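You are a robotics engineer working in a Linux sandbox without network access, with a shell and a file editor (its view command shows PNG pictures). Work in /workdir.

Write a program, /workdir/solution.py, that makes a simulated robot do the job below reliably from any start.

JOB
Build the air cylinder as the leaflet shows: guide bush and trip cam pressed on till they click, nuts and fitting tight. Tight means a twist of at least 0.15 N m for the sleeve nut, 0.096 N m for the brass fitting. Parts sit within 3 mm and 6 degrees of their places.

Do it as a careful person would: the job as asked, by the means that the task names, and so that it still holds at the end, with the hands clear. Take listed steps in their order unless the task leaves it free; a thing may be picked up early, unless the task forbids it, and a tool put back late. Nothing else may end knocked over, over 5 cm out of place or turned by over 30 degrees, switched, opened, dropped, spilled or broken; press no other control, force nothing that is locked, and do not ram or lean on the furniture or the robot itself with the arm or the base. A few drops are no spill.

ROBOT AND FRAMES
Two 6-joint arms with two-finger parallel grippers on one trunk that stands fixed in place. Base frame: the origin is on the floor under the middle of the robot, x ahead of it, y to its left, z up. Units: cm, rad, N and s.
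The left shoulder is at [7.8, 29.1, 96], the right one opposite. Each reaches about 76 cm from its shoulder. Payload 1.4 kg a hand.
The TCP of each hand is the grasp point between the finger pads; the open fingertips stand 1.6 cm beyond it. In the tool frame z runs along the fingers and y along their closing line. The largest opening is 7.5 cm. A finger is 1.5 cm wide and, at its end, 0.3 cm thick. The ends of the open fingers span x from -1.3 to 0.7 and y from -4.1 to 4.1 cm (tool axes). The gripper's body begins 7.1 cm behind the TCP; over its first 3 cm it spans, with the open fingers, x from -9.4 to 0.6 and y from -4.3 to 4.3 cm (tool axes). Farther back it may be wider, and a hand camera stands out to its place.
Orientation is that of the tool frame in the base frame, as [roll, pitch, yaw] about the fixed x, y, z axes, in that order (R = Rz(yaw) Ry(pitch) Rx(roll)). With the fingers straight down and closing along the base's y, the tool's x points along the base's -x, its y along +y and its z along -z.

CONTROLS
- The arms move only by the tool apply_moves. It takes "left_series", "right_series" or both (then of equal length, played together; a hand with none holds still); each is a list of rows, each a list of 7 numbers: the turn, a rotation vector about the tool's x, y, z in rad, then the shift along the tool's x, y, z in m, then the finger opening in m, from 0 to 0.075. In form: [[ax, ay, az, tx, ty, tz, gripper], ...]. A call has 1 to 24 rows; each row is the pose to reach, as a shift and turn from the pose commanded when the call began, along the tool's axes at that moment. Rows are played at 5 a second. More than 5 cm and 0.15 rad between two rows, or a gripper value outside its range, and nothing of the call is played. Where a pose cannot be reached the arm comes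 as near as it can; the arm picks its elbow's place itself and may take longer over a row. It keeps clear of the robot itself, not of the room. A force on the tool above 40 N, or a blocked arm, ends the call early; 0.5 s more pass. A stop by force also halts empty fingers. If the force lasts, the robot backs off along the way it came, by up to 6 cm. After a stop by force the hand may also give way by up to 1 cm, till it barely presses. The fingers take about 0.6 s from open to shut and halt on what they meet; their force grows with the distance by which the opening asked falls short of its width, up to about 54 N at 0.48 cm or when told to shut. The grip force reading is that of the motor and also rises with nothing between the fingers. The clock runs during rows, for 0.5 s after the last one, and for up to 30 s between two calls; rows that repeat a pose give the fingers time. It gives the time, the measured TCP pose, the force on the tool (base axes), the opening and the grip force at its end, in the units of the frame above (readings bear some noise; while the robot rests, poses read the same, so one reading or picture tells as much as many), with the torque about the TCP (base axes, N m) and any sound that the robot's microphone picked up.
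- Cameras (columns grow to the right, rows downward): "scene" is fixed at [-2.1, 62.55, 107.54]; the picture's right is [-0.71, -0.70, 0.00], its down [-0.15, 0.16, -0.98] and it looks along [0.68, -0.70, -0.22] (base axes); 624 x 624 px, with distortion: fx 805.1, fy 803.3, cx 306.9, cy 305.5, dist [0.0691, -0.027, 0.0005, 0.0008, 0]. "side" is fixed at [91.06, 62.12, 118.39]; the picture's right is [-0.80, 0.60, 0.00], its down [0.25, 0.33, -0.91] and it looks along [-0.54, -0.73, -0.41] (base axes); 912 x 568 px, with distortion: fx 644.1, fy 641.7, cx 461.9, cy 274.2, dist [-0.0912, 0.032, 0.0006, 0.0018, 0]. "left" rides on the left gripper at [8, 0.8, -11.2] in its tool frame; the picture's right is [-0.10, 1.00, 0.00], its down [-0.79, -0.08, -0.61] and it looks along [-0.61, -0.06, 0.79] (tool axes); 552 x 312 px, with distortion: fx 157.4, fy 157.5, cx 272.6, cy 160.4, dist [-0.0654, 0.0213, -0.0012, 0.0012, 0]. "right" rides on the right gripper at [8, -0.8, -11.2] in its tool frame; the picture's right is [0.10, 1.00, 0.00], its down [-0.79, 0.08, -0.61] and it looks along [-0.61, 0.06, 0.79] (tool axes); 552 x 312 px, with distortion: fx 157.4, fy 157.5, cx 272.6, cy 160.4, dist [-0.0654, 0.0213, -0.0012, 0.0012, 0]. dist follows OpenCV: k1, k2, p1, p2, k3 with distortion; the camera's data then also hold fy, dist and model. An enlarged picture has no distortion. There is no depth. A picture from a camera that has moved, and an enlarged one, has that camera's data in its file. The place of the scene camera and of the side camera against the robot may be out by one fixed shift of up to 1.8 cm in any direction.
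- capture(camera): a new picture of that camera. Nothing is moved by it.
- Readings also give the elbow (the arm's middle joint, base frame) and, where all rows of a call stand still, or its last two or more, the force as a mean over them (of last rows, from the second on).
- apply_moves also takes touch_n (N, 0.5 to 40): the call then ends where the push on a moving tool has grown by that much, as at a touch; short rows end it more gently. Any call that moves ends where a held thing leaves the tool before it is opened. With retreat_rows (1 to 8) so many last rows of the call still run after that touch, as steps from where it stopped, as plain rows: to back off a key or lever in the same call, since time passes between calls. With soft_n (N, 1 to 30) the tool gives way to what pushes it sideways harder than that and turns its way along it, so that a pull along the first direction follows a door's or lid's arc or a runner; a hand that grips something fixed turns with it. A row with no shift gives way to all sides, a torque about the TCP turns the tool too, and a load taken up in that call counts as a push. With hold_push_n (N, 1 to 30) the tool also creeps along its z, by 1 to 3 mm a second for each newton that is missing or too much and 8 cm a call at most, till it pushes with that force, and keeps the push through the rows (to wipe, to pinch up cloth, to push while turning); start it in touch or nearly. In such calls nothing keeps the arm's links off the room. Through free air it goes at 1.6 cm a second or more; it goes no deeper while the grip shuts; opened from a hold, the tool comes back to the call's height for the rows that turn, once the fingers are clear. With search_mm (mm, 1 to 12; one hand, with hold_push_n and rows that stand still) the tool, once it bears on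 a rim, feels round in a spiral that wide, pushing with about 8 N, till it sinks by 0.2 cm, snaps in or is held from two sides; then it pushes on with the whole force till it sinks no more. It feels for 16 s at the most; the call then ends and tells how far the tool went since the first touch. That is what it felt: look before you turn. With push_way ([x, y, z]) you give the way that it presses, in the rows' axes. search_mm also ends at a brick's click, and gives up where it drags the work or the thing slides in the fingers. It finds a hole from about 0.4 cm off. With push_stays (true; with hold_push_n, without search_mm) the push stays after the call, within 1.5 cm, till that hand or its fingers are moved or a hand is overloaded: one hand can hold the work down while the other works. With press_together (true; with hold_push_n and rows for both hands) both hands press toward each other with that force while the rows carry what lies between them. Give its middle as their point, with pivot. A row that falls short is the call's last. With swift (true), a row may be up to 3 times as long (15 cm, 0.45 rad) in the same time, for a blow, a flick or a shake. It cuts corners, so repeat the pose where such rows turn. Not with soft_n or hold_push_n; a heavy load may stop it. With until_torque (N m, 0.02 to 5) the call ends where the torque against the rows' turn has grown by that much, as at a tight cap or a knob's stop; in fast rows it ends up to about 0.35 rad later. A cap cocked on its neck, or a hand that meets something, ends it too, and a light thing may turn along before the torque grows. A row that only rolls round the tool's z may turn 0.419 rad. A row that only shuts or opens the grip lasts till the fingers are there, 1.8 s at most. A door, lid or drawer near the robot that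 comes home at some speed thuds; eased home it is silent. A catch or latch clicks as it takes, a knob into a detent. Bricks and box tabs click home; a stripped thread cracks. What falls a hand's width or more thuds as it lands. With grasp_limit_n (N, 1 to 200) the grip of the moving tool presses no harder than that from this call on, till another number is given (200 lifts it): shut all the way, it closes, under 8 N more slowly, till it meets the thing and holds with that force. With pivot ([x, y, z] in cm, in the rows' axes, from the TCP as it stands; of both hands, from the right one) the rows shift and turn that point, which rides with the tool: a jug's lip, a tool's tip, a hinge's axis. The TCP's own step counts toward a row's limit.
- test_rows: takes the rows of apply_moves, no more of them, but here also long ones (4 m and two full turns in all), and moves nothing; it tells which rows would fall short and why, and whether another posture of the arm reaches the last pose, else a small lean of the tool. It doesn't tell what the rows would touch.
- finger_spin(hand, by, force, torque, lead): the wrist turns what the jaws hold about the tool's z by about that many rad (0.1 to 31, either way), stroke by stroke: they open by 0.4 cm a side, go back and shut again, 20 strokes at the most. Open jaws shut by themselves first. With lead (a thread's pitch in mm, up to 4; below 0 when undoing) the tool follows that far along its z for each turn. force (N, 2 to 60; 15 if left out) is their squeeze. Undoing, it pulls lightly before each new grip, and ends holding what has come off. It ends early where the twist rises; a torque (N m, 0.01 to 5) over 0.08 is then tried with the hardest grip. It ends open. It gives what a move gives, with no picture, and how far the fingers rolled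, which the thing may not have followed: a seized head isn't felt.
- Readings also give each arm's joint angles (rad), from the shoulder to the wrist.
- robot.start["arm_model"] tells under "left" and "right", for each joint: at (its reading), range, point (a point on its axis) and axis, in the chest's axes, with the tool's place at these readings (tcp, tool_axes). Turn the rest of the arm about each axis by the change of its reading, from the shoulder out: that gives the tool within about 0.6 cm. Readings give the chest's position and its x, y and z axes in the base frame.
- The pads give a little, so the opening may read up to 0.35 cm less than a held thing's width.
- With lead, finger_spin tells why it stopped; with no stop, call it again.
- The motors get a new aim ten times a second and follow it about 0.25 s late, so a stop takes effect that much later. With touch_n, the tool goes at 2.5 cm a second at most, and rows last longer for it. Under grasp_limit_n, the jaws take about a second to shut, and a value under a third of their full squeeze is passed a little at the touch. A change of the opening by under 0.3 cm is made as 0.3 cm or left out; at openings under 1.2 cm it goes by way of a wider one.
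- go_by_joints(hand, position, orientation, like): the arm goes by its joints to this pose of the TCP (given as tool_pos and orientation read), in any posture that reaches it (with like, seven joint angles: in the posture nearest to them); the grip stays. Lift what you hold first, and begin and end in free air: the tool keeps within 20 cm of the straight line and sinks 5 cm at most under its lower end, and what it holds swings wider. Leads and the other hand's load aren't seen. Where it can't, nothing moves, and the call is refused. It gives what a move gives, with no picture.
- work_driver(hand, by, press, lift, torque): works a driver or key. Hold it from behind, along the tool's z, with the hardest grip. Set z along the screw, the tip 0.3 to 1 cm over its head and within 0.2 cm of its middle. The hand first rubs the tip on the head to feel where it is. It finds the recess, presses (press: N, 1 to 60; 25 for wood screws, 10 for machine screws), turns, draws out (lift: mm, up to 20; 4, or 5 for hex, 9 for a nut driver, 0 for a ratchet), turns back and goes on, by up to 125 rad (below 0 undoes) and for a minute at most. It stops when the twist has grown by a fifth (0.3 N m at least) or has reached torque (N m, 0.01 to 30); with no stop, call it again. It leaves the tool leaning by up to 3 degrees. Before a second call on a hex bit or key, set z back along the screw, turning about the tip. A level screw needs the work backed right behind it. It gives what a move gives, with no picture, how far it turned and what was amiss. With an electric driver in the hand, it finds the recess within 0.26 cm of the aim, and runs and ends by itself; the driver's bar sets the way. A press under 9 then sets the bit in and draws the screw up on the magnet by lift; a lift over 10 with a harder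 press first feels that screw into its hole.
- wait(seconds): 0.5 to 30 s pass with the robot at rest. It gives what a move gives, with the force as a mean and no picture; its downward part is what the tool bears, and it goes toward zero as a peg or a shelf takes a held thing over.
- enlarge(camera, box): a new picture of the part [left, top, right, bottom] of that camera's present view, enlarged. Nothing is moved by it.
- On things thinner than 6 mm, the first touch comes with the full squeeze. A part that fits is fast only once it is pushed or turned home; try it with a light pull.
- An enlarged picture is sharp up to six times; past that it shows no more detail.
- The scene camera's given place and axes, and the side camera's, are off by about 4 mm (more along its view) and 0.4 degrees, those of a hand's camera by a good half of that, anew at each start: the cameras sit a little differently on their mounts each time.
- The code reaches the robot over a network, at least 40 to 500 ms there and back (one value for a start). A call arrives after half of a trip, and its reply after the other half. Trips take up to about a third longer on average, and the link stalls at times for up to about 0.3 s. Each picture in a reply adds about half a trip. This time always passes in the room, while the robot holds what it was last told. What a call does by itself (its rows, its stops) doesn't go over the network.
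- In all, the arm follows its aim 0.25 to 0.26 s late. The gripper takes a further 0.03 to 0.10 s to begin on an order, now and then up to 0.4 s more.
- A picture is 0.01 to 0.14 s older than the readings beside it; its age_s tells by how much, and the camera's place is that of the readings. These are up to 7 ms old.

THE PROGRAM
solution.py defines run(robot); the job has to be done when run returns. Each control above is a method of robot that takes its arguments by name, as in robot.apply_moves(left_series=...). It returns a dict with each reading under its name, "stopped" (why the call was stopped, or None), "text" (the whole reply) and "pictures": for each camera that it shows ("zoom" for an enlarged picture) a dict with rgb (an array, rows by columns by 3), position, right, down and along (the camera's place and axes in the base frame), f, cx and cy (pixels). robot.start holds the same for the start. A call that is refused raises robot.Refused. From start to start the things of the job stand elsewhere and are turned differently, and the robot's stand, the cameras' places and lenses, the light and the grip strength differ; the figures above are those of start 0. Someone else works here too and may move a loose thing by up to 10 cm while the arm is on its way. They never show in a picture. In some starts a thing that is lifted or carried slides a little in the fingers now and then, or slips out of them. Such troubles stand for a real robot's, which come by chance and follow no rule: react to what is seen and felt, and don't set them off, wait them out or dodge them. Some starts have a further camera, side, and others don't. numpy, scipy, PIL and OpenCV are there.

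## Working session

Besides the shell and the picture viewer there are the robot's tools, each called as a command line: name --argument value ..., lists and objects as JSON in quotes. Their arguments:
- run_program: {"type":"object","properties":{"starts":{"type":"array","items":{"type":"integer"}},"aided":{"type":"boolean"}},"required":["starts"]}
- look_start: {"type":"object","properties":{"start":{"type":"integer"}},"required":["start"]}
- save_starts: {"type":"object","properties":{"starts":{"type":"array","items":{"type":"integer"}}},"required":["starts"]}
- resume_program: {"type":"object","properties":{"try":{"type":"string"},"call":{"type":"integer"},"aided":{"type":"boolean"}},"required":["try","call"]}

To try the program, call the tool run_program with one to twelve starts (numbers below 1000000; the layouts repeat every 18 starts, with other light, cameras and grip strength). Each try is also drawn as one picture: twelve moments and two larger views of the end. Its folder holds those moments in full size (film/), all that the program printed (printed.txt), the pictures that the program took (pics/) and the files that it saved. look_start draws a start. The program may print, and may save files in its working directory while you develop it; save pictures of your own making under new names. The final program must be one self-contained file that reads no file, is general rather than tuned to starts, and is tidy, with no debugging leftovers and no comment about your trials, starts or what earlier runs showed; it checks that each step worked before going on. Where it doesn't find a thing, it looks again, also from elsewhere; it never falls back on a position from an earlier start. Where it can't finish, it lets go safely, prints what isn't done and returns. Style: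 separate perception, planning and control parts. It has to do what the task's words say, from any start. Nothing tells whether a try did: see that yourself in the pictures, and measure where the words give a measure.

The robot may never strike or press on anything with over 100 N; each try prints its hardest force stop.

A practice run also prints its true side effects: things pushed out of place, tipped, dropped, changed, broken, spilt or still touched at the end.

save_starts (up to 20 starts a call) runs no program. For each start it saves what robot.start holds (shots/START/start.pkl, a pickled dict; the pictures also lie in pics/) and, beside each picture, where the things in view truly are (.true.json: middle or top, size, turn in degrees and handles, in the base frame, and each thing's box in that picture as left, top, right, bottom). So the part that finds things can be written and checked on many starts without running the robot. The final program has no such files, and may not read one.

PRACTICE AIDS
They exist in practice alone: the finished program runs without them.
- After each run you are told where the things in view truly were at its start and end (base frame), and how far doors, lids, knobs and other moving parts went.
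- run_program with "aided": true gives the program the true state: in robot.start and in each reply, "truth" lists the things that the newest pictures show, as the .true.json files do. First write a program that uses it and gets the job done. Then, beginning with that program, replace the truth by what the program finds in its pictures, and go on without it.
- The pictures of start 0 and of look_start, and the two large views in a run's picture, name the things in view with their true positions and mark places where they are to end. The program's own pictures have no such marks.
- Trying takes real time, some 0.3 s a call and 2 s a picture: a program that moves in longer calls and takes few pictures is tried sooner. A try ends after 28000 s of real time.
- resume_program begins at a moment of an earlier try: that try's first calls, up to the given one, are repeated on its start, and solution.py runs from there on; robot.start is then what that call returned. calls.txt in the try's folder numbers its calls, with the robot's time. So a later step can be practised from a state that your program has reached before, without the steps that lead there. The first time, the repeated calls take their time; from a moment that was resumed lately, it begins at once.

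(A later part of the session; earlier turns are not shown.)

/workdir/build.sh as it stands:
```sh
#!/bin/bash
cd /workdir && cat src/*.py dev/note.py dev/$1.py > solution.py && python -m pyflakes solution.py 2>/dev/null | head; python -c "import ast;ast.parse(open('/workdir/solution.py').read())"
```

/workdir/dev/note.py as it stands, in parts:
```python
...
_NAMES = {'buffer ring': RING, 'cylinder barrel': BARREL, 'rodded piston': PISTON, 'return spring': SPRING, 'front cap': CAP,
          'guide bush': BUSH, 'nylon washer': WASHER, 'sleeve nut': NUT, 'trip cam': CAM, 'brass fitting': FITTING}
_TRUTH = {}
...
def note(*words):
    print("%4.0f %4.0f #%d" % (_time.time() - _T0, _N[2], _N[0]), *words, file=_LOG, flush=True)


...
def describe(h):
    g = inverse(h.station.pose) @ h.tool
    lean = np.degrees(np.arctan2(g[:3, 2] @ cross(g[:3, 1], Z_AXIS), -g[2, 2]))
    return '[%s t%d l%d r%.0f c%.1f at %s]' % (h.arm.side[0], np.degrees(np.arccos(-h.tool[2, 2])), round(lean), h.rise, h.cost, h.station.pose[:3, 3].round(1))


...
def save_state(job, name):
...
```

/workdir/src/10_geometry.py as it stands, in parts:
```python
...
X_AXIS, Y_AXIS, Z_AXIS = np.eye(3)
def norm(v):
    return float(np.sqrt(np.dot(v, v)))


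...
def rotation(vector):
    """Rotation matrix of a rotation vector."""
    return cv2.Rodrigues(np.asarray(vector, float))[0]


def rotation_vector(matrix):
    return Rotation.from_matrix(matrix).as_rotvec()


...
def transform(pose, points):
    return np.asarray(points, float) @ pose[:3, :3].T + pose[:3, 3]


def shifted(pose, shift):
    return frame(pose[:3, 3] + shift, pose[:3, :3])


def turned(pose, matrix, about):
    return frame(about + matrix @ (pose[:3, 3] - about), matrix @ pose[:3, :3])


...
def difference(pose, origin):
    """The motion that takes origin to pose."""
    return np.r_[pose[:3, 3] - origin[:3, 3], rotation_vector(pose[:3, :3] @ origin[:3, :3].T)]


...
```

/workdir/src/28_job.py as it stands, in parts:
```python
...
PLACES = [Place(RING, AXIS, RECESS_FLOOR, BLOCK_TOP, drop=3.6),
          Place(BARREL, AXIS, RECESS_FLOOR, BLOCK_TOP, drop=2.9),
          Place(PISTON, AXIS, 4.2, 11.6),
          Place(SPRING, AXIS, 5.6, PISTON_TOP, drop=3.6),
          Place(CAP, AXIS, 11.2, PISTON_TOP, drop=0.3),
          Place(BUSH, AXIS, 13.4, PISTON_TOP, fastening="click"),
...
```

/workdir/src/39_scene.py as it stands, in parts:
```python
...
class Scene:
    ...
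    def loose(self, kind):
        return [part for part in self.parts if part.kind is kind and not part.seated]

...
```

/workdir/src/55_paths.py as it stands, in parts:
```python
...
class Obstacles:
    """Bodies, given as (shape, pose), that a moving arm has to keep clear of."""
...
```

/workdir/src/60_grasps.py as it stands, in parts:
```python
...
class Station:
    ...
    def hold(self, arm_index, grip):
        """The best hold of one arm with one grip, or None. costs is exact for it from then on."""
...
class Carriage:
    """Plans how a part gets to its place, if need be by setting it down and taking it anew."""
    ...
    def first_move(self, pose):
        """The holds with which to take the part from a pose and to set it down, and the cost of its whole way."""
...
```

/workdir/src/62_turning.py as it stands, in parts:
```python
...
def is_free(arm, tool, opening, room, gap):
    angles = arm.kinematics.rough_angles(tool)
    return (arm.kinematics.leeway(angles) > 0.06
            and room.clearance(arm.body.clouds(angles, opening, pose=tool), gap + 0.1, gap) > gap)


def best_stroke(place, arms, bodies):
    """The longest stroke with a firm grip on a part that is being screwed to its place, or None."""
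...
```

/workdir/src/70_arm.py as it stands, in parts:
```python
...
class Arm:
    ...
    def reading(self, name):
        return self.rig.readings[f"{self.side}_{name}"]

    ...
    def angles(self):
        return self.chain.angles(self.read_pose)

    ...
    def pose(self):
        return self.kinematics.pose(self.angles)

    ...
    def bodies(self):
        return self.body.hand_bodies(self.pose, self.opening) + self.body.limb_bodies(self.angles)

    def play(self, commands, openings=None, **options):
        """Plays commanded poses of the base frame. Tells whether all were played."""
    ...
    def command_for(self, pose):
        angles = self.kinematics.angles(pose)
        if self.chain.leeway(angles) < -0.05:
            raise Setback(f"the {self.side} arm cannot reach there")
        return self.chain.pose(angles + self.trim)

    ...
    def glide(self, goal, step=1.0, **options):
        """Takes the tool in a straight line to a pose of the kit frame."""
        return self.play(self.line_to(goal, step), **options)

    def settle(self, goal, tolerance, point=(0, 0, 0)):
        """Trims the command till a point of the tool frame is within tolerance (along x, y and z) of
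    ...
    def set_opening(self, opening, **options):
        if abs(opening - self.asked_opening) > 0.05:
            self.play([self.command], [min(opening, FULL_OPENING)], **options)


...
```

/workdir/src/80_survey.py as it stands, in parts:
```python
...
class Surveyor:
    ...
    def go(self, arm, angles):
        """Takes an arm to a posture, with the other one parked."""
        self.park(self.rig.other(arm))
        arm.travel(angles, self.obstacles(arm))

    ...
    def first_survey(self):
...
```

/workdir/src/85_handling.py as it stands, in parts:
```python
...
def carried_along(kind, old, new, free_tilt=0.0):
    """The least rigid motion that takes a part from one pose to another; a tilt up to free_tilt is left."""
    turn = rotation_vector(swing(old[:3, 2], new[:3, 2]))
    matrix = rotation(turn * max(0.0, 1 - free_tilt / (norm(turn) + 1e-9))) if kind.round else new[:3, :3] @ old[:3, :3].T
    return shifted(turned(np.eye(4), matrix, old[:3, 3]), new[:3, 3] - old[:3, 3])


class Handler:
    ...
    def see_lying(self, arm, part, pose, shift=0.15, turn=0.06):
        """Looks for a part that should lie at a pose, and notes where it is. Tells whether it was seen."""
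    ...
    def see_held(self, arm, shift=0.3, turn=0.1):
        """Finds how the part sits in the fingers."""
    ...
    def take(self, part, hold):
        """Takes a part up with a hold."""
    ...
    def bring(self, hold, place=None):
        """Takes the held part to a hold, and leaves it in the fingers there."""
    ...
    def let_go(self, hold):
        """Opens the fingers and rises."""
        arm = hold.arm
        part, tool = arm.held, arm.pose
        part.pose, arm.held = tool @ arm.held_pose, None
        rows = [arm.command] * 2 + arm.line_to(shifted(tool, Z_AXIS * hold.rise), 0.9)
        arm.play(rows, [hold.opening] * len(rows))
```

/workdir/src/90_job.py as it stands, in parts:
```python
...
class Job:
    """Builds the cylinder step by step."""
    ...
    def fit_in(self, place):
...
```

```bash
cd /workdir
cat > dev/e10.py <<'E'
import traceback
def truth_of(kind, near):
    ts = [t for t in _TRUTH["now"] if _NAMES.get(t["name"]) is kind]
    if not ts: return "true none"
    t = min(ts, key=lambda t: norm(t["centre"] - _TRUTH["origin"] - near))
    extra = {k: v for k, v in t.items() if k not in ("name", "centre", "size", "yaw", "tilt", "foot_top_z", "box")}
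    return "true %s yaw %s tilt %s %s" % ((t["centre"] - _TRUTH["origin"]).round(2), t.get("yaw"), t.get("tilt"), extra or "")

def to_final(job, place):
    H = job.handler
    part = next(p for p in job.scene.loose(place.kind) if p.pose is not None)
    while True:
        cost, holds = Carriage(place, job.rig.arms, job.scene.bodies(without=part)).first_move(part.pose)
        note("PLAN", place.kind.name, "%.1f" % cost, *map(describe, holds or []))
        source, target = holds
        final = norm(target.station.pose[:2, 3] - place.pose[:2, 3]) < 0.01
        H.take(part, source)
        if final: break
        H.bring(target); H.let_go(target); H.see_lying(target.arm, part, target.station.pose, 0.25, 0.1)
    arm, kind = target.arm, place.kind
    job.surveyor.go(arm, arm.kinematics.angles(target.top))
    H.see_held(arm)
    tool = carried_along(kind, target.tool @ arm.held_pose, place.pose, 0.01) @ target.tool
    foot = transform(arm.held_pose, -Z_AXIS * kind.height / 2)
    over = shifted(tool, Z_AXIS * (place.depth + 0.3))
    arm.glide(over, 0.7); arm.settle(over, (0.06, 0.06, 0.25), foot)
    def status(what):
        note(what, "read foot", transform(arm.pose, foot), "F", arm.reading("wrist_force"), "T", arm.reading("torque"), "w", arm.opening, truth_of(kind, place.pose[:3, 3]))
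    status("over")
    return part, target, arm, tool, foot, status

def down(arm):
    return (-arm.pose[2, :3]).tolist()

def screw_test(job, place, strokes):
    H, kind = job.handler, place.kind
    part, target, arm, tool, foot, status = to_final(job, place)
    arm.glide(shifted(tool, Z_AXIS * (place.depth - 0.3)), 0.3); status("entered")
    for f in (3, 6):
        arm.play([arm.command] * 8, hold_push_n=f, push_way=down(arm)); status("pushed %d" % f)
    H.see_held(arm, 0.1, 0.03)
    centre, room, now = place.pose[:3, 3], Obstacles(job.scene.bodies()), arm.pose
    turn = 0
    while turn < 2.5 and is_free(arm, turned(now, rotation(-Z_AXIS * (turn + 0.1)), centre), kind.width + 0.8, room, 0.2):
        turn += 0.1
    note("first turn", turn)
    if turn:
        rows = [arm.command_for(turned(now, rotation(-Z_AXIS * a), centre)) for a in np.arange(0.1, turn + 0.01, 0.1)]
        arm.play(rows, hold_push_n=4, push_way=down(arm)); status("first turn")
    keep = arm.pose
    arm.glide(shifted(keep, Z_AXIS * 0.35)); status("pulled 0.35")
    arm.play([arm.command] * 8, hold_push_n=3, push_way=down(arm)); status("pushed back")
    H.let_go(target); status("let go")
    H.see_lying(arm, part, part.pose, 0.2, 0.1)
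    S = best_stroke(place, job.rig.arms, job.scene.bodies(without=part))
    note("stroke", describe(S.hold), S.back, S.on)
    arm, opening = S.hold.arm, kind.width + 0.9
    arm.set_opening(S.hold.opening)
    job.surveyor.go(arm, arm.kinematics.angles(S.hold.top))
    H.see_lying(arm, part, part.pose, 0.1, 0.05)
    height = part.pose[2, 3] - centre[2]
    def at(angle): return turned(shifted(S.hold.tool, Z_AXIS * (height - place.depth)), rotation(Z_AXIS * angle), centre)
    def arc(a, b, step): return [arm.command_for(at(x)) for x in np.linspace(a, b, int(abs(b - a) / step) + 2)[1:]]
    arm.glide(at(0), 0.6); arm.settle(at(0), (0.1, 0.1, 0.15))
    arm.play(arc(0, S.back, 0.14), [opening] * 30)
    tight = 0
    for k in range(strokes):
        arm.set_opening(0, grasp_limit_n=15)
        if arm.opening < kind.width - 0.5: note("empty"); break
        done = arm.play(arc(S.back, -S.on, 0.14), until_torque=(0.08, 0.12, 0.16, 0.2, 0.25, 0.3, 0.4, 0.5, 0.7)[tight], **(dict(hold_push_n=3, push_way=down(arm)) if k < 4 else {}))
        note("turn", k, tight, done, "miss", difference(arm.pose, at(-S.on)), "F", arm.reading("wrist_force"), "T", arm.reading("torque"), "w", arm.opening, truth_of(kind, centre))
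        reached = -S.on + rotation_vector(arm.pose[:3, :3] @ at(-S.on)[:3, :3].T)[2]
        height = height - 0.1 * (S.back - reached) / 6.28 if not tight else height
        tight += not done
        arm.set_opening(opening)
        rows = arc(reached, S.back, 0.25)
        arm.play(rows, swift=True)
        if tight > 8: break
    arm.play(arc(S.back, 0, 0.14))
    arm.glide(shifted(at(0), Z_AXIS * S.hold.rise))
    H.see_lying(arm, part, shifted(place.pose, Z_AXIS * height), 0.3, 0.05)
    part.seated = True

def cam_test(job, place):
    part, target, arm, tool, foot, status = to_final(job, place)
    arm.glide(shifted(tool, Z_AXIS * (place.depth - 0.3)), 0.3); status("entered")
    for f in (3, 6, 10, 14, 18, 24):
        arm.play([arm.command] * 7, hold_push_n=f, push_way=down(arm), grasp_limit_n=45); status("pushed %d" % f)
        if "snap" in job.rig.readings["text"]: break
    job.handler.let_go(target); status("let go")
    job.handler.see_lying(arm, part, part.pose, 0.2, 0.1)
    part.seated = True

def attempt(f, *a):
    try:
        f(*a)
    except Exception:
        note(traceback.format_exc())

def run(robot):
    job = Job(robot)
    job.surveyor.first_survey()
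    save_state(job, "0")
    x = job.surveyor.kit_origin[0]
    if 46.5 < x < 51.5:
        attempt(screw_test, job, PLACES[15], 60)
        return
    for i, place in enumerate(PLACES[:5] + [PLACES[8]]):
        job.fit_in(place)
        save_state(job, str(i + 1))
    attempt(cam_test, job, PLACES[14])
    save_state(job, "cam")
    attempt(screw_test, job, PLACES[12], 50)
E
./build.sh e10
```

```text
(no output)
```

run_program --starts '[44,53,46]' --aided true

```text
start 44: the program ran to its end; ended at 573 s after 340 calls; force stops 0; side effects: none; picture: runs/017_start44/film.png
truly, at the start (base frame, cm): buffer ring middle [58.0, -8.0, 75.3], turned -110.0 degrees; cylinder barrel middle [42.8, 12.2, 79.0], turned 155.0 degrees; rodded piston middle [71.9, 9.5, 75.3], turned -98.0 degrees; return spring middle [61.7, 5.6, 77.8], turned -93.0 degrees; front cap middle [45.4, 2.5, 76.4], turned 123.0 degrees; nylon washer middle [36.6, -6.2, 75.9], turned -90.0 degrees; nylon washer middle [36.6, -11.4, 75.9], turned -90.0 degrees; nylon washer middle [36.6, -16.6, 75.9], turned -90.0 degrees; nylon washer middle [36.6, -21.8, 75.9], turned -90.0 degrees; guide bush middle [31.3, 7.9, 75.7], turned 123.0 degrees; sleeve nut middle [30.2, -30.5, 75.9], turned 160.0 degrees; sleeve nut middle [34.4, -39.2, 75.9], turned -23.0 degrees; sleeve nut middle [35.8, -2.5, 75.9], turned 52.0 degrees; sleeve nut middle [37.6, -32.8, 75.9], turned -88.0 degrees; trip cam middle [53.8, -37.5, 76.0], turned -95.0 degrees; brass fitting middle [31.7, -17.7, 75.7], turned -15.0 degrees
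truly, at the end (base frame, cm): buffer ring middle [58.0, -7.9, 75.3], turned -110.0 degrees; cylinder barrel middle [42.8, 12.2, 79.0], turned 155.0 degrees; rodded piston middle [71.9, 9.5, 75.3], turned -98.0 degrees; return spring middle [61.7, 5.7, 77.8], turned -93.0 degrees; front cap middle [45.4, 2.5, 76.4], turned 123.0 degrees; nylon washer middle [36.6, -6.2, 75.9], turned -90.0 degrees; nylon washer middle [36.6, -11.4, 75.9], turned -90.0 degrees; nylon washer middle [36.6, -16.6, 75.9], turned -90.0 degrees; nylon washer middle [36.6, -21.8, 75.9], turned -90.0 degrees; guide bush middle [31.3, 7.9, 75.7], turned 123.0 degrees; sleeve nut middle [30.2, -30.3, 75.9], turned 72.0 degrees; sleeve nut middle [34.5, -38.9, 75.9], turned 66.0 degrees; sleeve nut middle [36.0, -2.6, 75.9], turned -35.0 degrees; sleeve nut middle [37.9, -32.8, 75.9], turned 0.0 degrees; trip cam middle [53.8, -37.4, 76.0], turned -95.0 degrees; brass fitting middle [49.1, -20.3, 79.0], turned -128.0 degrees

start 53: the program ran to its end; ended at 994 s after 502 calls; force stops 0; side effects: none; picture: runs/017_start53/film.png
truly, at the start (base frame, cm): buffer ring middle [24.4, -1.5, 75.3], turned 17.0 degrees; cylinder barrel middle [38.0, 12.9, 79.0], turned 65.0 degrees; rodded piston middle [47.3, 7.1, 81.0], turned 154.0 degrees; return spring middle [24.4, -22.2, 77.8], turned -128.0 degrees; front cap middle [39.1, 1.0, 76.4], turned -90.0 degrees; nylon washer middle [31.6, -6.2, 75.9], turned -90.0 degrees; nylon washer middle [31.6, -11.4, 75.9], turned -90.0 degrees; nylon washer middle [31.6, -16.6, 75.9], turned -90.0 degrees; nylon washer middle [31.6, -21.8, 75.9], turned -90.0 degrees; guide bush middle [26.9, -11.4, 75.7], turned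 127.0 degrees; sleeve nut middle [56.4, -17.1, 75.9], turned 20.0 degrees; sleeve nut middle [24.4, -17.9, 75.9], turned 172.0 degrees; sleeve nut middle [30.5, -27.1, 75.9], turned -27.0 degrees; sleeve nut middle [56.6, -29.1, 75.9], turned 86.0 degrees; trip cam middle [32.6, -33.2, 76.0], turned 11.0 degrees; brass fitting middle [45.3, 0.7, 75.7], turned 87.0 degrees
truly, at the end (base frame, cm): buffer ring middle [44.1, -13.9, 78.5], turned 127.0 degrees; cylinder barrel middle [44.2, -14.0, 82.2], turned 117.0 degrees; rodded piston middle [44.1, -13.9, 85.2], turned 68.0 degrees; return spring middle [44.2, -14.0, 83.4], turned 138.0 degrees; front cap middle [44.1, -13.9, 87.8], turned -90.0 degrees; nylon washer middle [41.8, -11.7, 88.1], turned -59.0 degrees; nylon washer middle [31.6, -11.4, 75.9], turned -90.0 degrees; nylon washer middle [31.6, -16.6, 75.9], turned -90.0 degrees; nylon washer middle [31.6, -21.8, 75.9], turned -90.0 degrees; guide bush middle [26.9, -11.4, 75.7], turned 126.0 degrees; sleeve nut middle [56.5, -17.3, 75.9], turned -70.0 degrees; sleeve nut middle [24.4, -17.6, 75.9], turned 82.0 degrees; sleeve nut middle [30.6, -26.8, 75.9], turned 62.0 degrees; sleeve nut middle [41.9, -11.7, 89.8], turned -34.0 degrees; trip cam middle [44.1, -13.9, 91.6], turned 107.0 degrees; brass fitting middle [45.7, 0.7, 75.7], turned -2.0 degrees

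start 46: the program ran to its end; ended at 1020 s after 537 calls; force stops 0; side effects: none; picture: runs/017_start46/film.png
truly, at the start (base frame, cm): buffer ring middle [26.3, 22.9, 75.3], turned -67.0 degrees; cylinder barrel middle [47.7, 20.5, 79.0], turned 51.0 degrees; rodded piston middle [55.2, 12.4, 81.0], turned -20.0 degrees; return spring middle [25.0, 17.5, 77.8], turned 151.0 degrees; front cap middle [54.3, 0.0, 76.4], turned -88.0 degrees; nylon washer middle [31.6, 3.8, 75.9], turned -90.0 degrees; nylon washer middle [31.6, -1.4, 75.9], turned -90.0 degrees; nylon washer middle [31.6, -6.6, 75.9], turned -90.0 degrees; nylon washer middle [31.6, -11.8, 75.9], turned -90.0 degrees; guide bush middle [26.6, -1.0, 75.7], turned -6.0 degrees; sleeve nut middle [30.7, -29.4, 75.9], turned -12.0 degrees; sleeve nut middle [26.5, -10.0, 75.9], turned 90.0 degrees; sleeve nut middle [44.0, -20.8, 75.9], turned -54.0 degrees; sleeve nut middle [26.3, -24.6, 75.9], turned -157.0 degrees; trip cam middle [52.7, -7.5, 76.0], turned 52.0 degrees; brass fitting middle [53.0, -18.3, 75.7], turned 149.0 degrees
truly, at the end (base frame, cm): buffer ring middle [44.1, -3.9, 78.5], turned -13.0 degrees; cylinder barrel middle [44.1, -4.0, 82.2], turned 152.0 degrees; rodded piston middle [44.1, -3.9, 85.2], turned 23.0 degrees; return spring middle [44.1, -3.9, 83.4], turned 15.0 degrees; front cap middle [44.1, -3.9, 87.8], turned -90.0 degrees; nylon washer middle [41.8, -1.7, 88.1], turned -115.0 degrees; nylon washer middle [31.6, -1.3, 75.9], turned -90.0 degrees; nylon washer middle [31.6, -6.5, 75.9], turned -90.0 degrees; nylon washer middle [31.6, -11.7, 75.9], turned -90.0 degrees; guide bush middle [26.6, -0.9, 75.7], turned -6.0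 degrees; sleeve nut middle [41.9, -1.7, 89.8], turned -16.0 degrees; sleeve nut middle [26.8, -9.9, 75.9], turned 1.0 degrees; sleeve nut middle [44.1, -20.6, 75.9], turned 36.0 degrees; sleeve nut middle [26.2, -24.3, 75.9], turned 113.0 degrees; trip cam middle [44.1, -3.9, 91.6], turned 61.0 degrees; brass fitting middle [53.2, -17.9, 75.7], turned 60.0 degrees
```

```bash
cd /workdir; grep -v "find \| hand \|travel\|settle" runs/017_start44/log.txt | sed 's/  */ /g' | cut -c1-230 | head -70
```

```text
 80 50 #53 fixed scene share 0.71 found 1768 [ 1.016 1.345 -1.822 0. -0.005 0.003]
 88 50 #56 fixed side share 0.69 found 1398 [ 0.554 1.456 -0.938 0. -0. 0.001]
 105 50 #56 room (array([-49.287, 13.769, -74.734]), 0.71, 901) (array([ 2.975, 32.873, 0.017]), 0.77, 434) (array([18.093, -1.432, 0.192]), 0.76, 1224)
 212 50 #56 STATE 0
 212 50 #56 PLAN brass fitting 3.0 [r t29 l60 r2 c1.8 at [-17.4 -3.7 0.9]] [r t59 l60 r4 c0.9 at [ 0. -6.4 4.1]]
 239 89 #62 lying brass fitting merit 0.77 n 780 [ 0.009 -0.009 0.014 0.007 0.015 -0.01 ] | at [-17.36 -3.75 0.89] tilt 90.8 | true [-17.4 -3.7 0.9] tilt 90
 245 95 #64 grip brass fitting width 1.68 of 1.80 force 16.3
 257 100 #68 held brass fitting merit 0.90 n 420 [ 0.051 0.009 0.028 -0. -0.011 0.001] spread 0.006 | at [ 0.05 -6.68 8. ] tilt 0.1 | true [ 0.1 -6.7 8. ] tilt 0
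 262 105 #70 over read foot [ 0.032 -6.342 3.447] F [-1.1, -1.2, 0.3] T [-0.05, 0.02, 0.01] w 1.68 true [ 0. -6.4 5.1] yaw -124.0 tilt 1 
 264 106 #71 entered read foot [ 0.081 -6.336 2.99 ] F [-1.1, -0.8, 3.0] T [-0.03, 0.07, 0.01] w 1.68 true [ 0.1 -6.4 4.7] yaw -124.0 tilt 1 
 269 109 #72 pushed 3 read foot [ 0.064 -6.286 2.976] F [-2.7, -2.0, 4.0] T [-0.09, 0.0, -0.01] w 1.68 true [ 0.1 -6.4 4.7] yaw -124.0 tilt 1 
 275 111 #73 pushed 6 read foot [ 0.059 -6.236 2.889] F [-3.4, -3.7, 6.2] T [-0.1, 0.04, -0.02] w 1.68 true [ 0.1 -6.4 4.7] yaw -124.0 tilt 1 
 279 111 #76 held brass fitting merit 0.85 n 411 [-0.045 -0.006 0.074 -0.001 0.013 0.001] spread 0.008 | at [ 0.12 -6.3 4.66] tilt 0.7 | true [ 0.1 -6.4 4.7] tilt 1
 279 111 #76 first turn 0.1
 283 113 #77 first turn read foot [ 0.074 -6.319 3. ] F [-3.3, -5.3, 6.4] T [0.01, 0.05, 0.03] w 1.68 true [ 0.1 -6.3 4.6] yaw -129.0 tilt 1 
 286 114 #78 pulled 0.35 read foot [ 0.045 -6.351 3.098] F [0.4, -0.6, 0.9] T [0.03, -0.01, 0.01] w 1.68 true [ 0. -6.3 4.6] yaw -129.0 tilt 1 
 292 116 #79 pushed back read foot [ 0.074 -6.349 3.018] F [-3.3, -2.8, 4.2] T [-0.02, 0.06, -0.01] w 1.69 true [ 0.1 -6.3 4.6] yaw -130.0 tilt 0 
 296 119 #80 let go read foot [ 0.018 -6.331 6.608] F [0.8, -0.8, -0.4] T [0.03, -0.01, 0.02] w 3.19 true [ 0. -6.4 4.4] yaw -130.0 tilt 0 
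 301 119 #84 lying brass fitting merit 1.02 n 712 [-0.103 -0.083 -0.213 -0.012 -0.001 -0. ] | at [ 0.01 -6.39 4.46] tilt 0.3 | true [ 0. -6.4 4.4] tilt 0
 303 119 #84 stroke [r t19 l-20 r4 c0.0 at [ 0. -6.4 4.8]] 0.2617993877991494 0.7853981633974483
 315 127 #90 lying brass fitting merit 0.91 n 730 [-0.002 -0.013 0.008 -0. -0.008 -0. ] | at [ 0.01 -6.41 4.47] tilt 0.5 | true [ 0. -6.4 4.4] tilt 0
 332 140 #96 turn 0 0 True miss [-0.092 -0.015 -0.229 0.002 0.001 -0.005] F [-3.9, -2.0, 4.7] T [-0.04, -0.1, -0.07] w 1.72 true [ 0. -6.4 4.4] yaw 171.0 tilt 0 
 348 147 #100 turn 1 0 True miss [-0.061 0.035 -0.361 -0.002 -0. 0.004] F [1.1, -3.7, 4.6] T [0.03, -0.01, 0.03] w 1.73 true [ 0. -6.4 4.4] yaw 111.0 tilt 0 
 367 155 #104 turn 2 0 True miss [-0.04 0.034 -0.397 0.003 0.001 0.008] F [0.5, -4.5, 4.7] T [0.0, -0.11, 0.08] w 1.74 true [ 0. -6.4 4.4] yaw 52.0 tilt 0 
 383 162 #108 turn 3 0 True miss [-0.07 -0.086 -0.407 -0.005 0.005 0.001] F [-2.2, -3.7, 4.9] T [-0.03, -0.08, 0.05] w 1.73 true [ 0. -6.4 4.4] yaw -4.0 tilt 0 
 397 169 #112 turn 4 0 True miss [-0.031 -0.065 -0.267 -0.01 0.002 -0.01 ] F [1.4, -1.6, 1.0] T [-0.05, 0.07, 0.02] w 1.72 true [ 0. -6.4 4.4] yaw -65.0 tilt 0 
 411 176 #116 turn 5 0 True miss [-0.041 -0.085 -0.292 -0.008 0.001 -0.005] F [0.0, -2.5, 3.0] T [-0.06, 0.04, 0.02] w 1.72 true [ 0. -6.4 4.3] yaw -124.0 tilt 0 
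 423 182 #120 turn 6 0 True miss [-0.041 -0.095 -0.264 -0.009 0.006 -0.004] F [2.0, -2.4, 0.9] T [-0.08, 0.04, 0.05] w 1.73 true [ 0. -6.4 4.3] yaw 177.0 tilt 0 
 435 188 #124 turn 7 0 True miss [-0.04 -0.045 -0.207 -0.011 0.008 -0.006] F [-0.2, -3.2, 4.1] T [0.0, 0.01, 0.05] w 1.72 true [ 0. -6.4 4.3] yaw 117.0 tilt 0 
 452 196 #128 turn 8 0 True miss [-0.062 -0.125 -0.122 -0.006 0.003 -0.009] F [-0.2, -1.2, 3.1] T [0.01, 0.05, 0.06] w 1.69 true [ 0. -6.4 4.3] yaw 58.0 tilt 0 
 466 202 #132 turn 9 0 True miss [-0.051 -0.065 -0.165 -0.007 0.007 -0.003] F [1.2, -3.2, 2.1] T [0.0, 0.08, 0.03] w 1.73 true [ 0. -6.4 4.3] yaw -2.0 tilt 0 
 480 208 #136 turn 10 0 True miss [-0.051 -0.105 -0.209 -0.005 0.003 -0.005] F [1.2, -2.4, 2.7] T [-0.04, -0.05, 0.06] w 1.72 true [ 0. -6.4 4.3] yaw -61.0 tilt 0 
 493 215 #140 turn 11 0 True miss [-0.071 -0.126 -0.212 -0.005 0.003 -0.003] F [0.1, -2.4, 4.8] T [-0.09, 0.04, 0.06] w 1.72 true [ 0. -6.4 4.3] yaw -120.0 tilt 0 
 507 222 #144 turn 12 0 True miss [-0.06 -0.066 -0.216 -0.006 0.008 0.001] F [-3.5, -2.9, 4.3] T [0.01, -0.16, 0.1] w 1.74 true [ 0. -6.4 4.2] yaw -180.0 tilt 0 
 527 229 #148 turn 13 0 True miss [-0.031 -0.045 -0.161 -0. 0.006 -0.003] F [1.1, -3.4, 4.1] T [-0.03, 0.01, 0.03] w 1.72 true [ 0. -6.4 4.2] yaw 122.0 tilt 0 
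 548 237 #152 turn 14 0 True miss [-0.031 -0.076 -0.153 -0.003 0.004 0.001] F [0.4, -1.4, 4.2] T [-0.08, 0.02, 0.03] w 1.73 true [ 0. -6.4 4.2] yaw 64.0 tilt 0 
 563 244 #156 turn 15 0 True miss [-0.021 -0.005 -0.147 -0.001 0.003 0. ] F [0.5, -2.4, 4.3] T [-0.09, 0.02, 0.04] w 1.72 true [ 0. -6.4 4.2] yaw 3.0 tilt 0 
 580 251 #160 turn 16 0 True miss [-0.06 0.005 -0.161 0.002 0.007 -0.005] F [-3.7, -1.7, 2.8] T [0.0, -0.13, 0.02] w 1.72 true [ 0. -6.3 4.2] yaw -53.0 tilt 0 
 597 258 #164 turn 17 0 True miss [ 0.01 0.105 -0.135 0.002 0.001 0.004] F [0.4, -2.7, 3.8] T [0.02, -0.01, 0.13] w 1.74 true [ 0. -6.3 4.2] yaw -112.0 tilt 0 
 607 262 #168 reply: stopped in row 3 (right hand): the torque grew by the amount asked; the commanded pose is now the measured one {}
 607 262 #168 turn 18 0 False miss [-0.002 -0.157 -0.011 -0.005 0.006 0.965] F [-4.7, -1.0, -0.1] T [0.04, -0.06, -0.11] w 1.69 true [ 0. -6.3 4.2] yaw -111.0 tilt 0 
 618 270 #172 turn 19 1 True miss [ 0.008 0.114 0.009 0.01 -0.009 0.016] F [1.3, 0.1, 0.9] T [-0.06, -0.06, 0.07] w 1.72 true [ 0. -6.3 4.2] yaw -121.0 tilt 0 
 628 277 #176 turn 20 1 True miss [ 0.058 0.074 -0. 0.007 -0.005 0.017] F [0.9, 1.0, -0.6] T [0.0, 0.0, 0.05] w 1.73 true [ 0. -6.3 4.2] yaw -121.0 tilt 0 
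 639 284 #180 turn 21 1 True miss [ 0.108 0.174 0.096 0.015 -0.009 0.021] F [1.7, 1.4, -0.5] T [-0.04, -0.05, 0.03] w 1.73 true [ 0. -6.3 4.2] yaw -121.0 tilt 0 
 653 291 #184 turn 22 1 True miss [-0.031 -0.057 -0.048 0.001 -0.001 0.021] F [0.8, 0.0, 0.2] T [-0.02, -0.03, 0.02] w 1.72 true [ 0. -6.3 4.2] yaw -121.0 tilt 0 
 671 299 #188 turn 23 1 True miss [-0.012 -0.006 -0. 0.006 -0.007 0.014] F [4.1, 0.5, -0.6] T [0.0, 0.08, 0.08] w 1.72 true [ 0. -6.3 4.2] yaw -121.0 tilt 0 
 687 306 #192 turn 24 1 True miss [-0.012 0.034 -0.019 0.004 -0.005 0.01 ] F [1.6, -0.8, 0.0] T [-0.03, 0.04, 0.11] w 1.72 true [ 0. -6.3 4.2] yaw -121.0 tilt 0 
 705 314 #196 turn 25 1 True miss [-0.062 0.014 -0.08 0.007 -0.008 0.014] F [-0.3, -1.7, 0.7] T [0.05, 0.04, 0.07] w 1.72 true [ 0. -6.3 4.2] yaw -121.0 tilt 0 
 720 321 #200 turn 26 1 True miss [-0.003 0.014 -0.001 0.01 -0.01 0.011] F [2.5, 0.5, 0.3] T [-0.03, 0.04, 0.05] w 1.72 true [ 0. -6.3 4.2] yaw -121.0 tilt 0 
 732 327 #204 reply: stopped in row 5 (right hand): the torque grew by the amount asked; the commanded pose is now the measured one {}
 732 327 #204 turn 27 1 False miss [-0.176 -0.027 0.032 0.001 -0. 0.636] F [-3.4, 1.0, -0.1] T [0.06, 0.03, -0.16] w 1.72 true [ 0. -6.3 4.2] yaw -125.0 tilt 0 
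 748 334 #208 turn 28 2 True miss [ 0.027 0.014 0.03 0.005 -0.011 0.012] F [2.1, 0.0, 0.4] T [0.04, 0.03, 0.09] w 1.73 true [ 0. -6.3 4.2] yaw -125.0 tilt 0 
 765 342 #212 turn 29 2 True miss [-0.061 -0.086 -0.047 -0.003 -0.004 0.014] F [-2.2, 0.2, -0.3] T [0.01, -0.08, 0.1] w 1.7 true [ 0. -6.3 4.2] yaw -125.0 tilt 0 
 779 349 #216 turn 30 2 True miss [-0.062 0.004 -0.02 0.005 -0.011 0.017] F [0.6, -2.1, 3.2] T [-0.08, 0.01, 0.09] w 1.72 true [ 0. -6.3 4.2] yaw -125.0 tilt 0 
 796 357 #220 turn 31 2 True miss [-0.042 -0.086 -0.018 -0.001 -0.006 0.016] F [1.2, -1.3, 1.8] T [-0.12, 0.08, 0.0] w 1.72 true [ 0. -6.3 4.2] yaw -125.0 tilt 0 
 810 364 #224 turn 32 2 True miss [-0.022 -0.116 -0.037 -0.002 -0.005 0.016] F [1.1, -0.3, 1.4] T [-0.07, -0.03, 0.07] w 1.72 true [ 0. -6.3 4.2] yaw -125.0 tilt 0 
 824 372 #228 turn 33 2 True miss [-0.033 -0.016 0.021 0.002 -0.012 0.019] F [2.7, -0.1, -0.3] T [-0.03, 0.08, 0.11] w 1.72 true [ 0. -6.3 4.2] yaw -125.0 tilt 0 
 836 379 #232 turn 34 2 True miss [ 0.047 0.014 0.06 0.005 -0.008 0.015] F [2.3, 0.3, -0.1] T [-0.06, 0.03, 0.1] w 1.73 true [ 0. -6.3 4.2] yaw -125.0 tilt 0 
 851 387 #236 turn 35 2 True miss [-0.042 -0.016 -0.029 0.003 -0.013 0.014] F [1.2, 0.3, 1.4] T [-0.08, 0.0, 0.03] w 1.72 true [ 0. -6.3 4.2] yaw -125.0 tilt 0 
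 861 394 #240 turn 36 2 True miss [ 0.038 0.054 0.061 0.005 -0.006 0.009] F [2.1, -0.1, -0.2] T [0.03, 0.04, 0.1] w 1.73 true [ 0. -6.3 4.2] yaw -125.0 tilt 0 
 874 401 #244 turn 37 2 True miss [-0.022 -0.006 -0.035 -0.006 -0.007 0.013] F [2.6, -0.2, 0.9] T [-0.04, 0.05, 0.07] w 1.72 true [ 0. -6.3 4.2] yaw -125.0 tilt 0 
 885 409 #248 turn 38 2 True miss [-0.002 -0.036 -0.02 0.007 -0.007 0.012] F [2.2, -1.1, 3.4] T [-0.05, 0.04, 0.03] w 1.72 true [ 0. -6.3 4.2] yaw -125.0 tilt 0 
 897 417 #252 turn 39 2 True miss [ 0.007 0.074 0.08 0.006 -0.009 0.011] F [2.9, -0.1, 0.2] T [0.0, 0.07, 0.05] w 1.72 true [ 0. -6.3 4.2] yaw -125.0 tilt 0 
 912 424 #256 turn 40 2 True miss [-0.042 -0.036 -0.026 -0.004 -0.011 0.014] F [1.9, -0.8, 1.0] T [-0.03, 0.06, 0.1] w 1.72 true [ 0. -6.3 4.2] yaw -125.0 tilt 0 
 927 432 #260 turn 41 2 True miss [ 0.037 0.034 0.028 0.011 -0.011 0.018] F [-0.2, 0.0, 0.9] T [0.0, 0.06, 0.07] w 1.73 true [ 0. -6.3 4.2] yaw -125.0 tilt 0 
 941 440 #264 turn 42 2 True miss [-0.071 -0.047 -0.079 0.001 -0.009 0.02 ] F [0.6, -0.8, 2.0] T [-0.07, -0.02, 0.03] w 1.72 true [ 0. -6.3 4.2] yaw -125.0 tilt 0 
 956 448 #268 turn 43 2 True miss [-0.072 -0.107 -0.028 0.001 -0.008 0.015] F [1.6, -0.7, 0.3] T [-0.04, -0.04, 0.08] w 1.72 true [ 0. -6.3 4.2] yaw -125.0 tilt 0 
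 973 455 #272 turn 44 2 True miss [-0.032 -0.017 -0.001 0.007 -0.005 0.019] F [1.4, 0.2, 0.0] T [-0.04, -0.06, 0.09] w 1.72 true [ 0. -6.3 4.2] yaw -125.0 tilt 0 
 989 463 #276 turn 45 2 True miss [ 0.017 0.014 0.038 0.01 -0.011 0.017] F [1.5, 0.3, 0.7] T [-0.02, 0.07, 0.03] w 1.73 true [ 0. -6.3 4.2] yaw -125.0 tilt 0 
1004 470 #280 turn 46 2 True miss [-0.071 -0.076 -0.077 -0.003 -0.004 0.017] F [-1.7, -0.1, -0.2] T [-0.04, -0.04, 0.04] w 1.72 true [ 0. -6.3 4.2] yaw -125.0 tilt 0 
```

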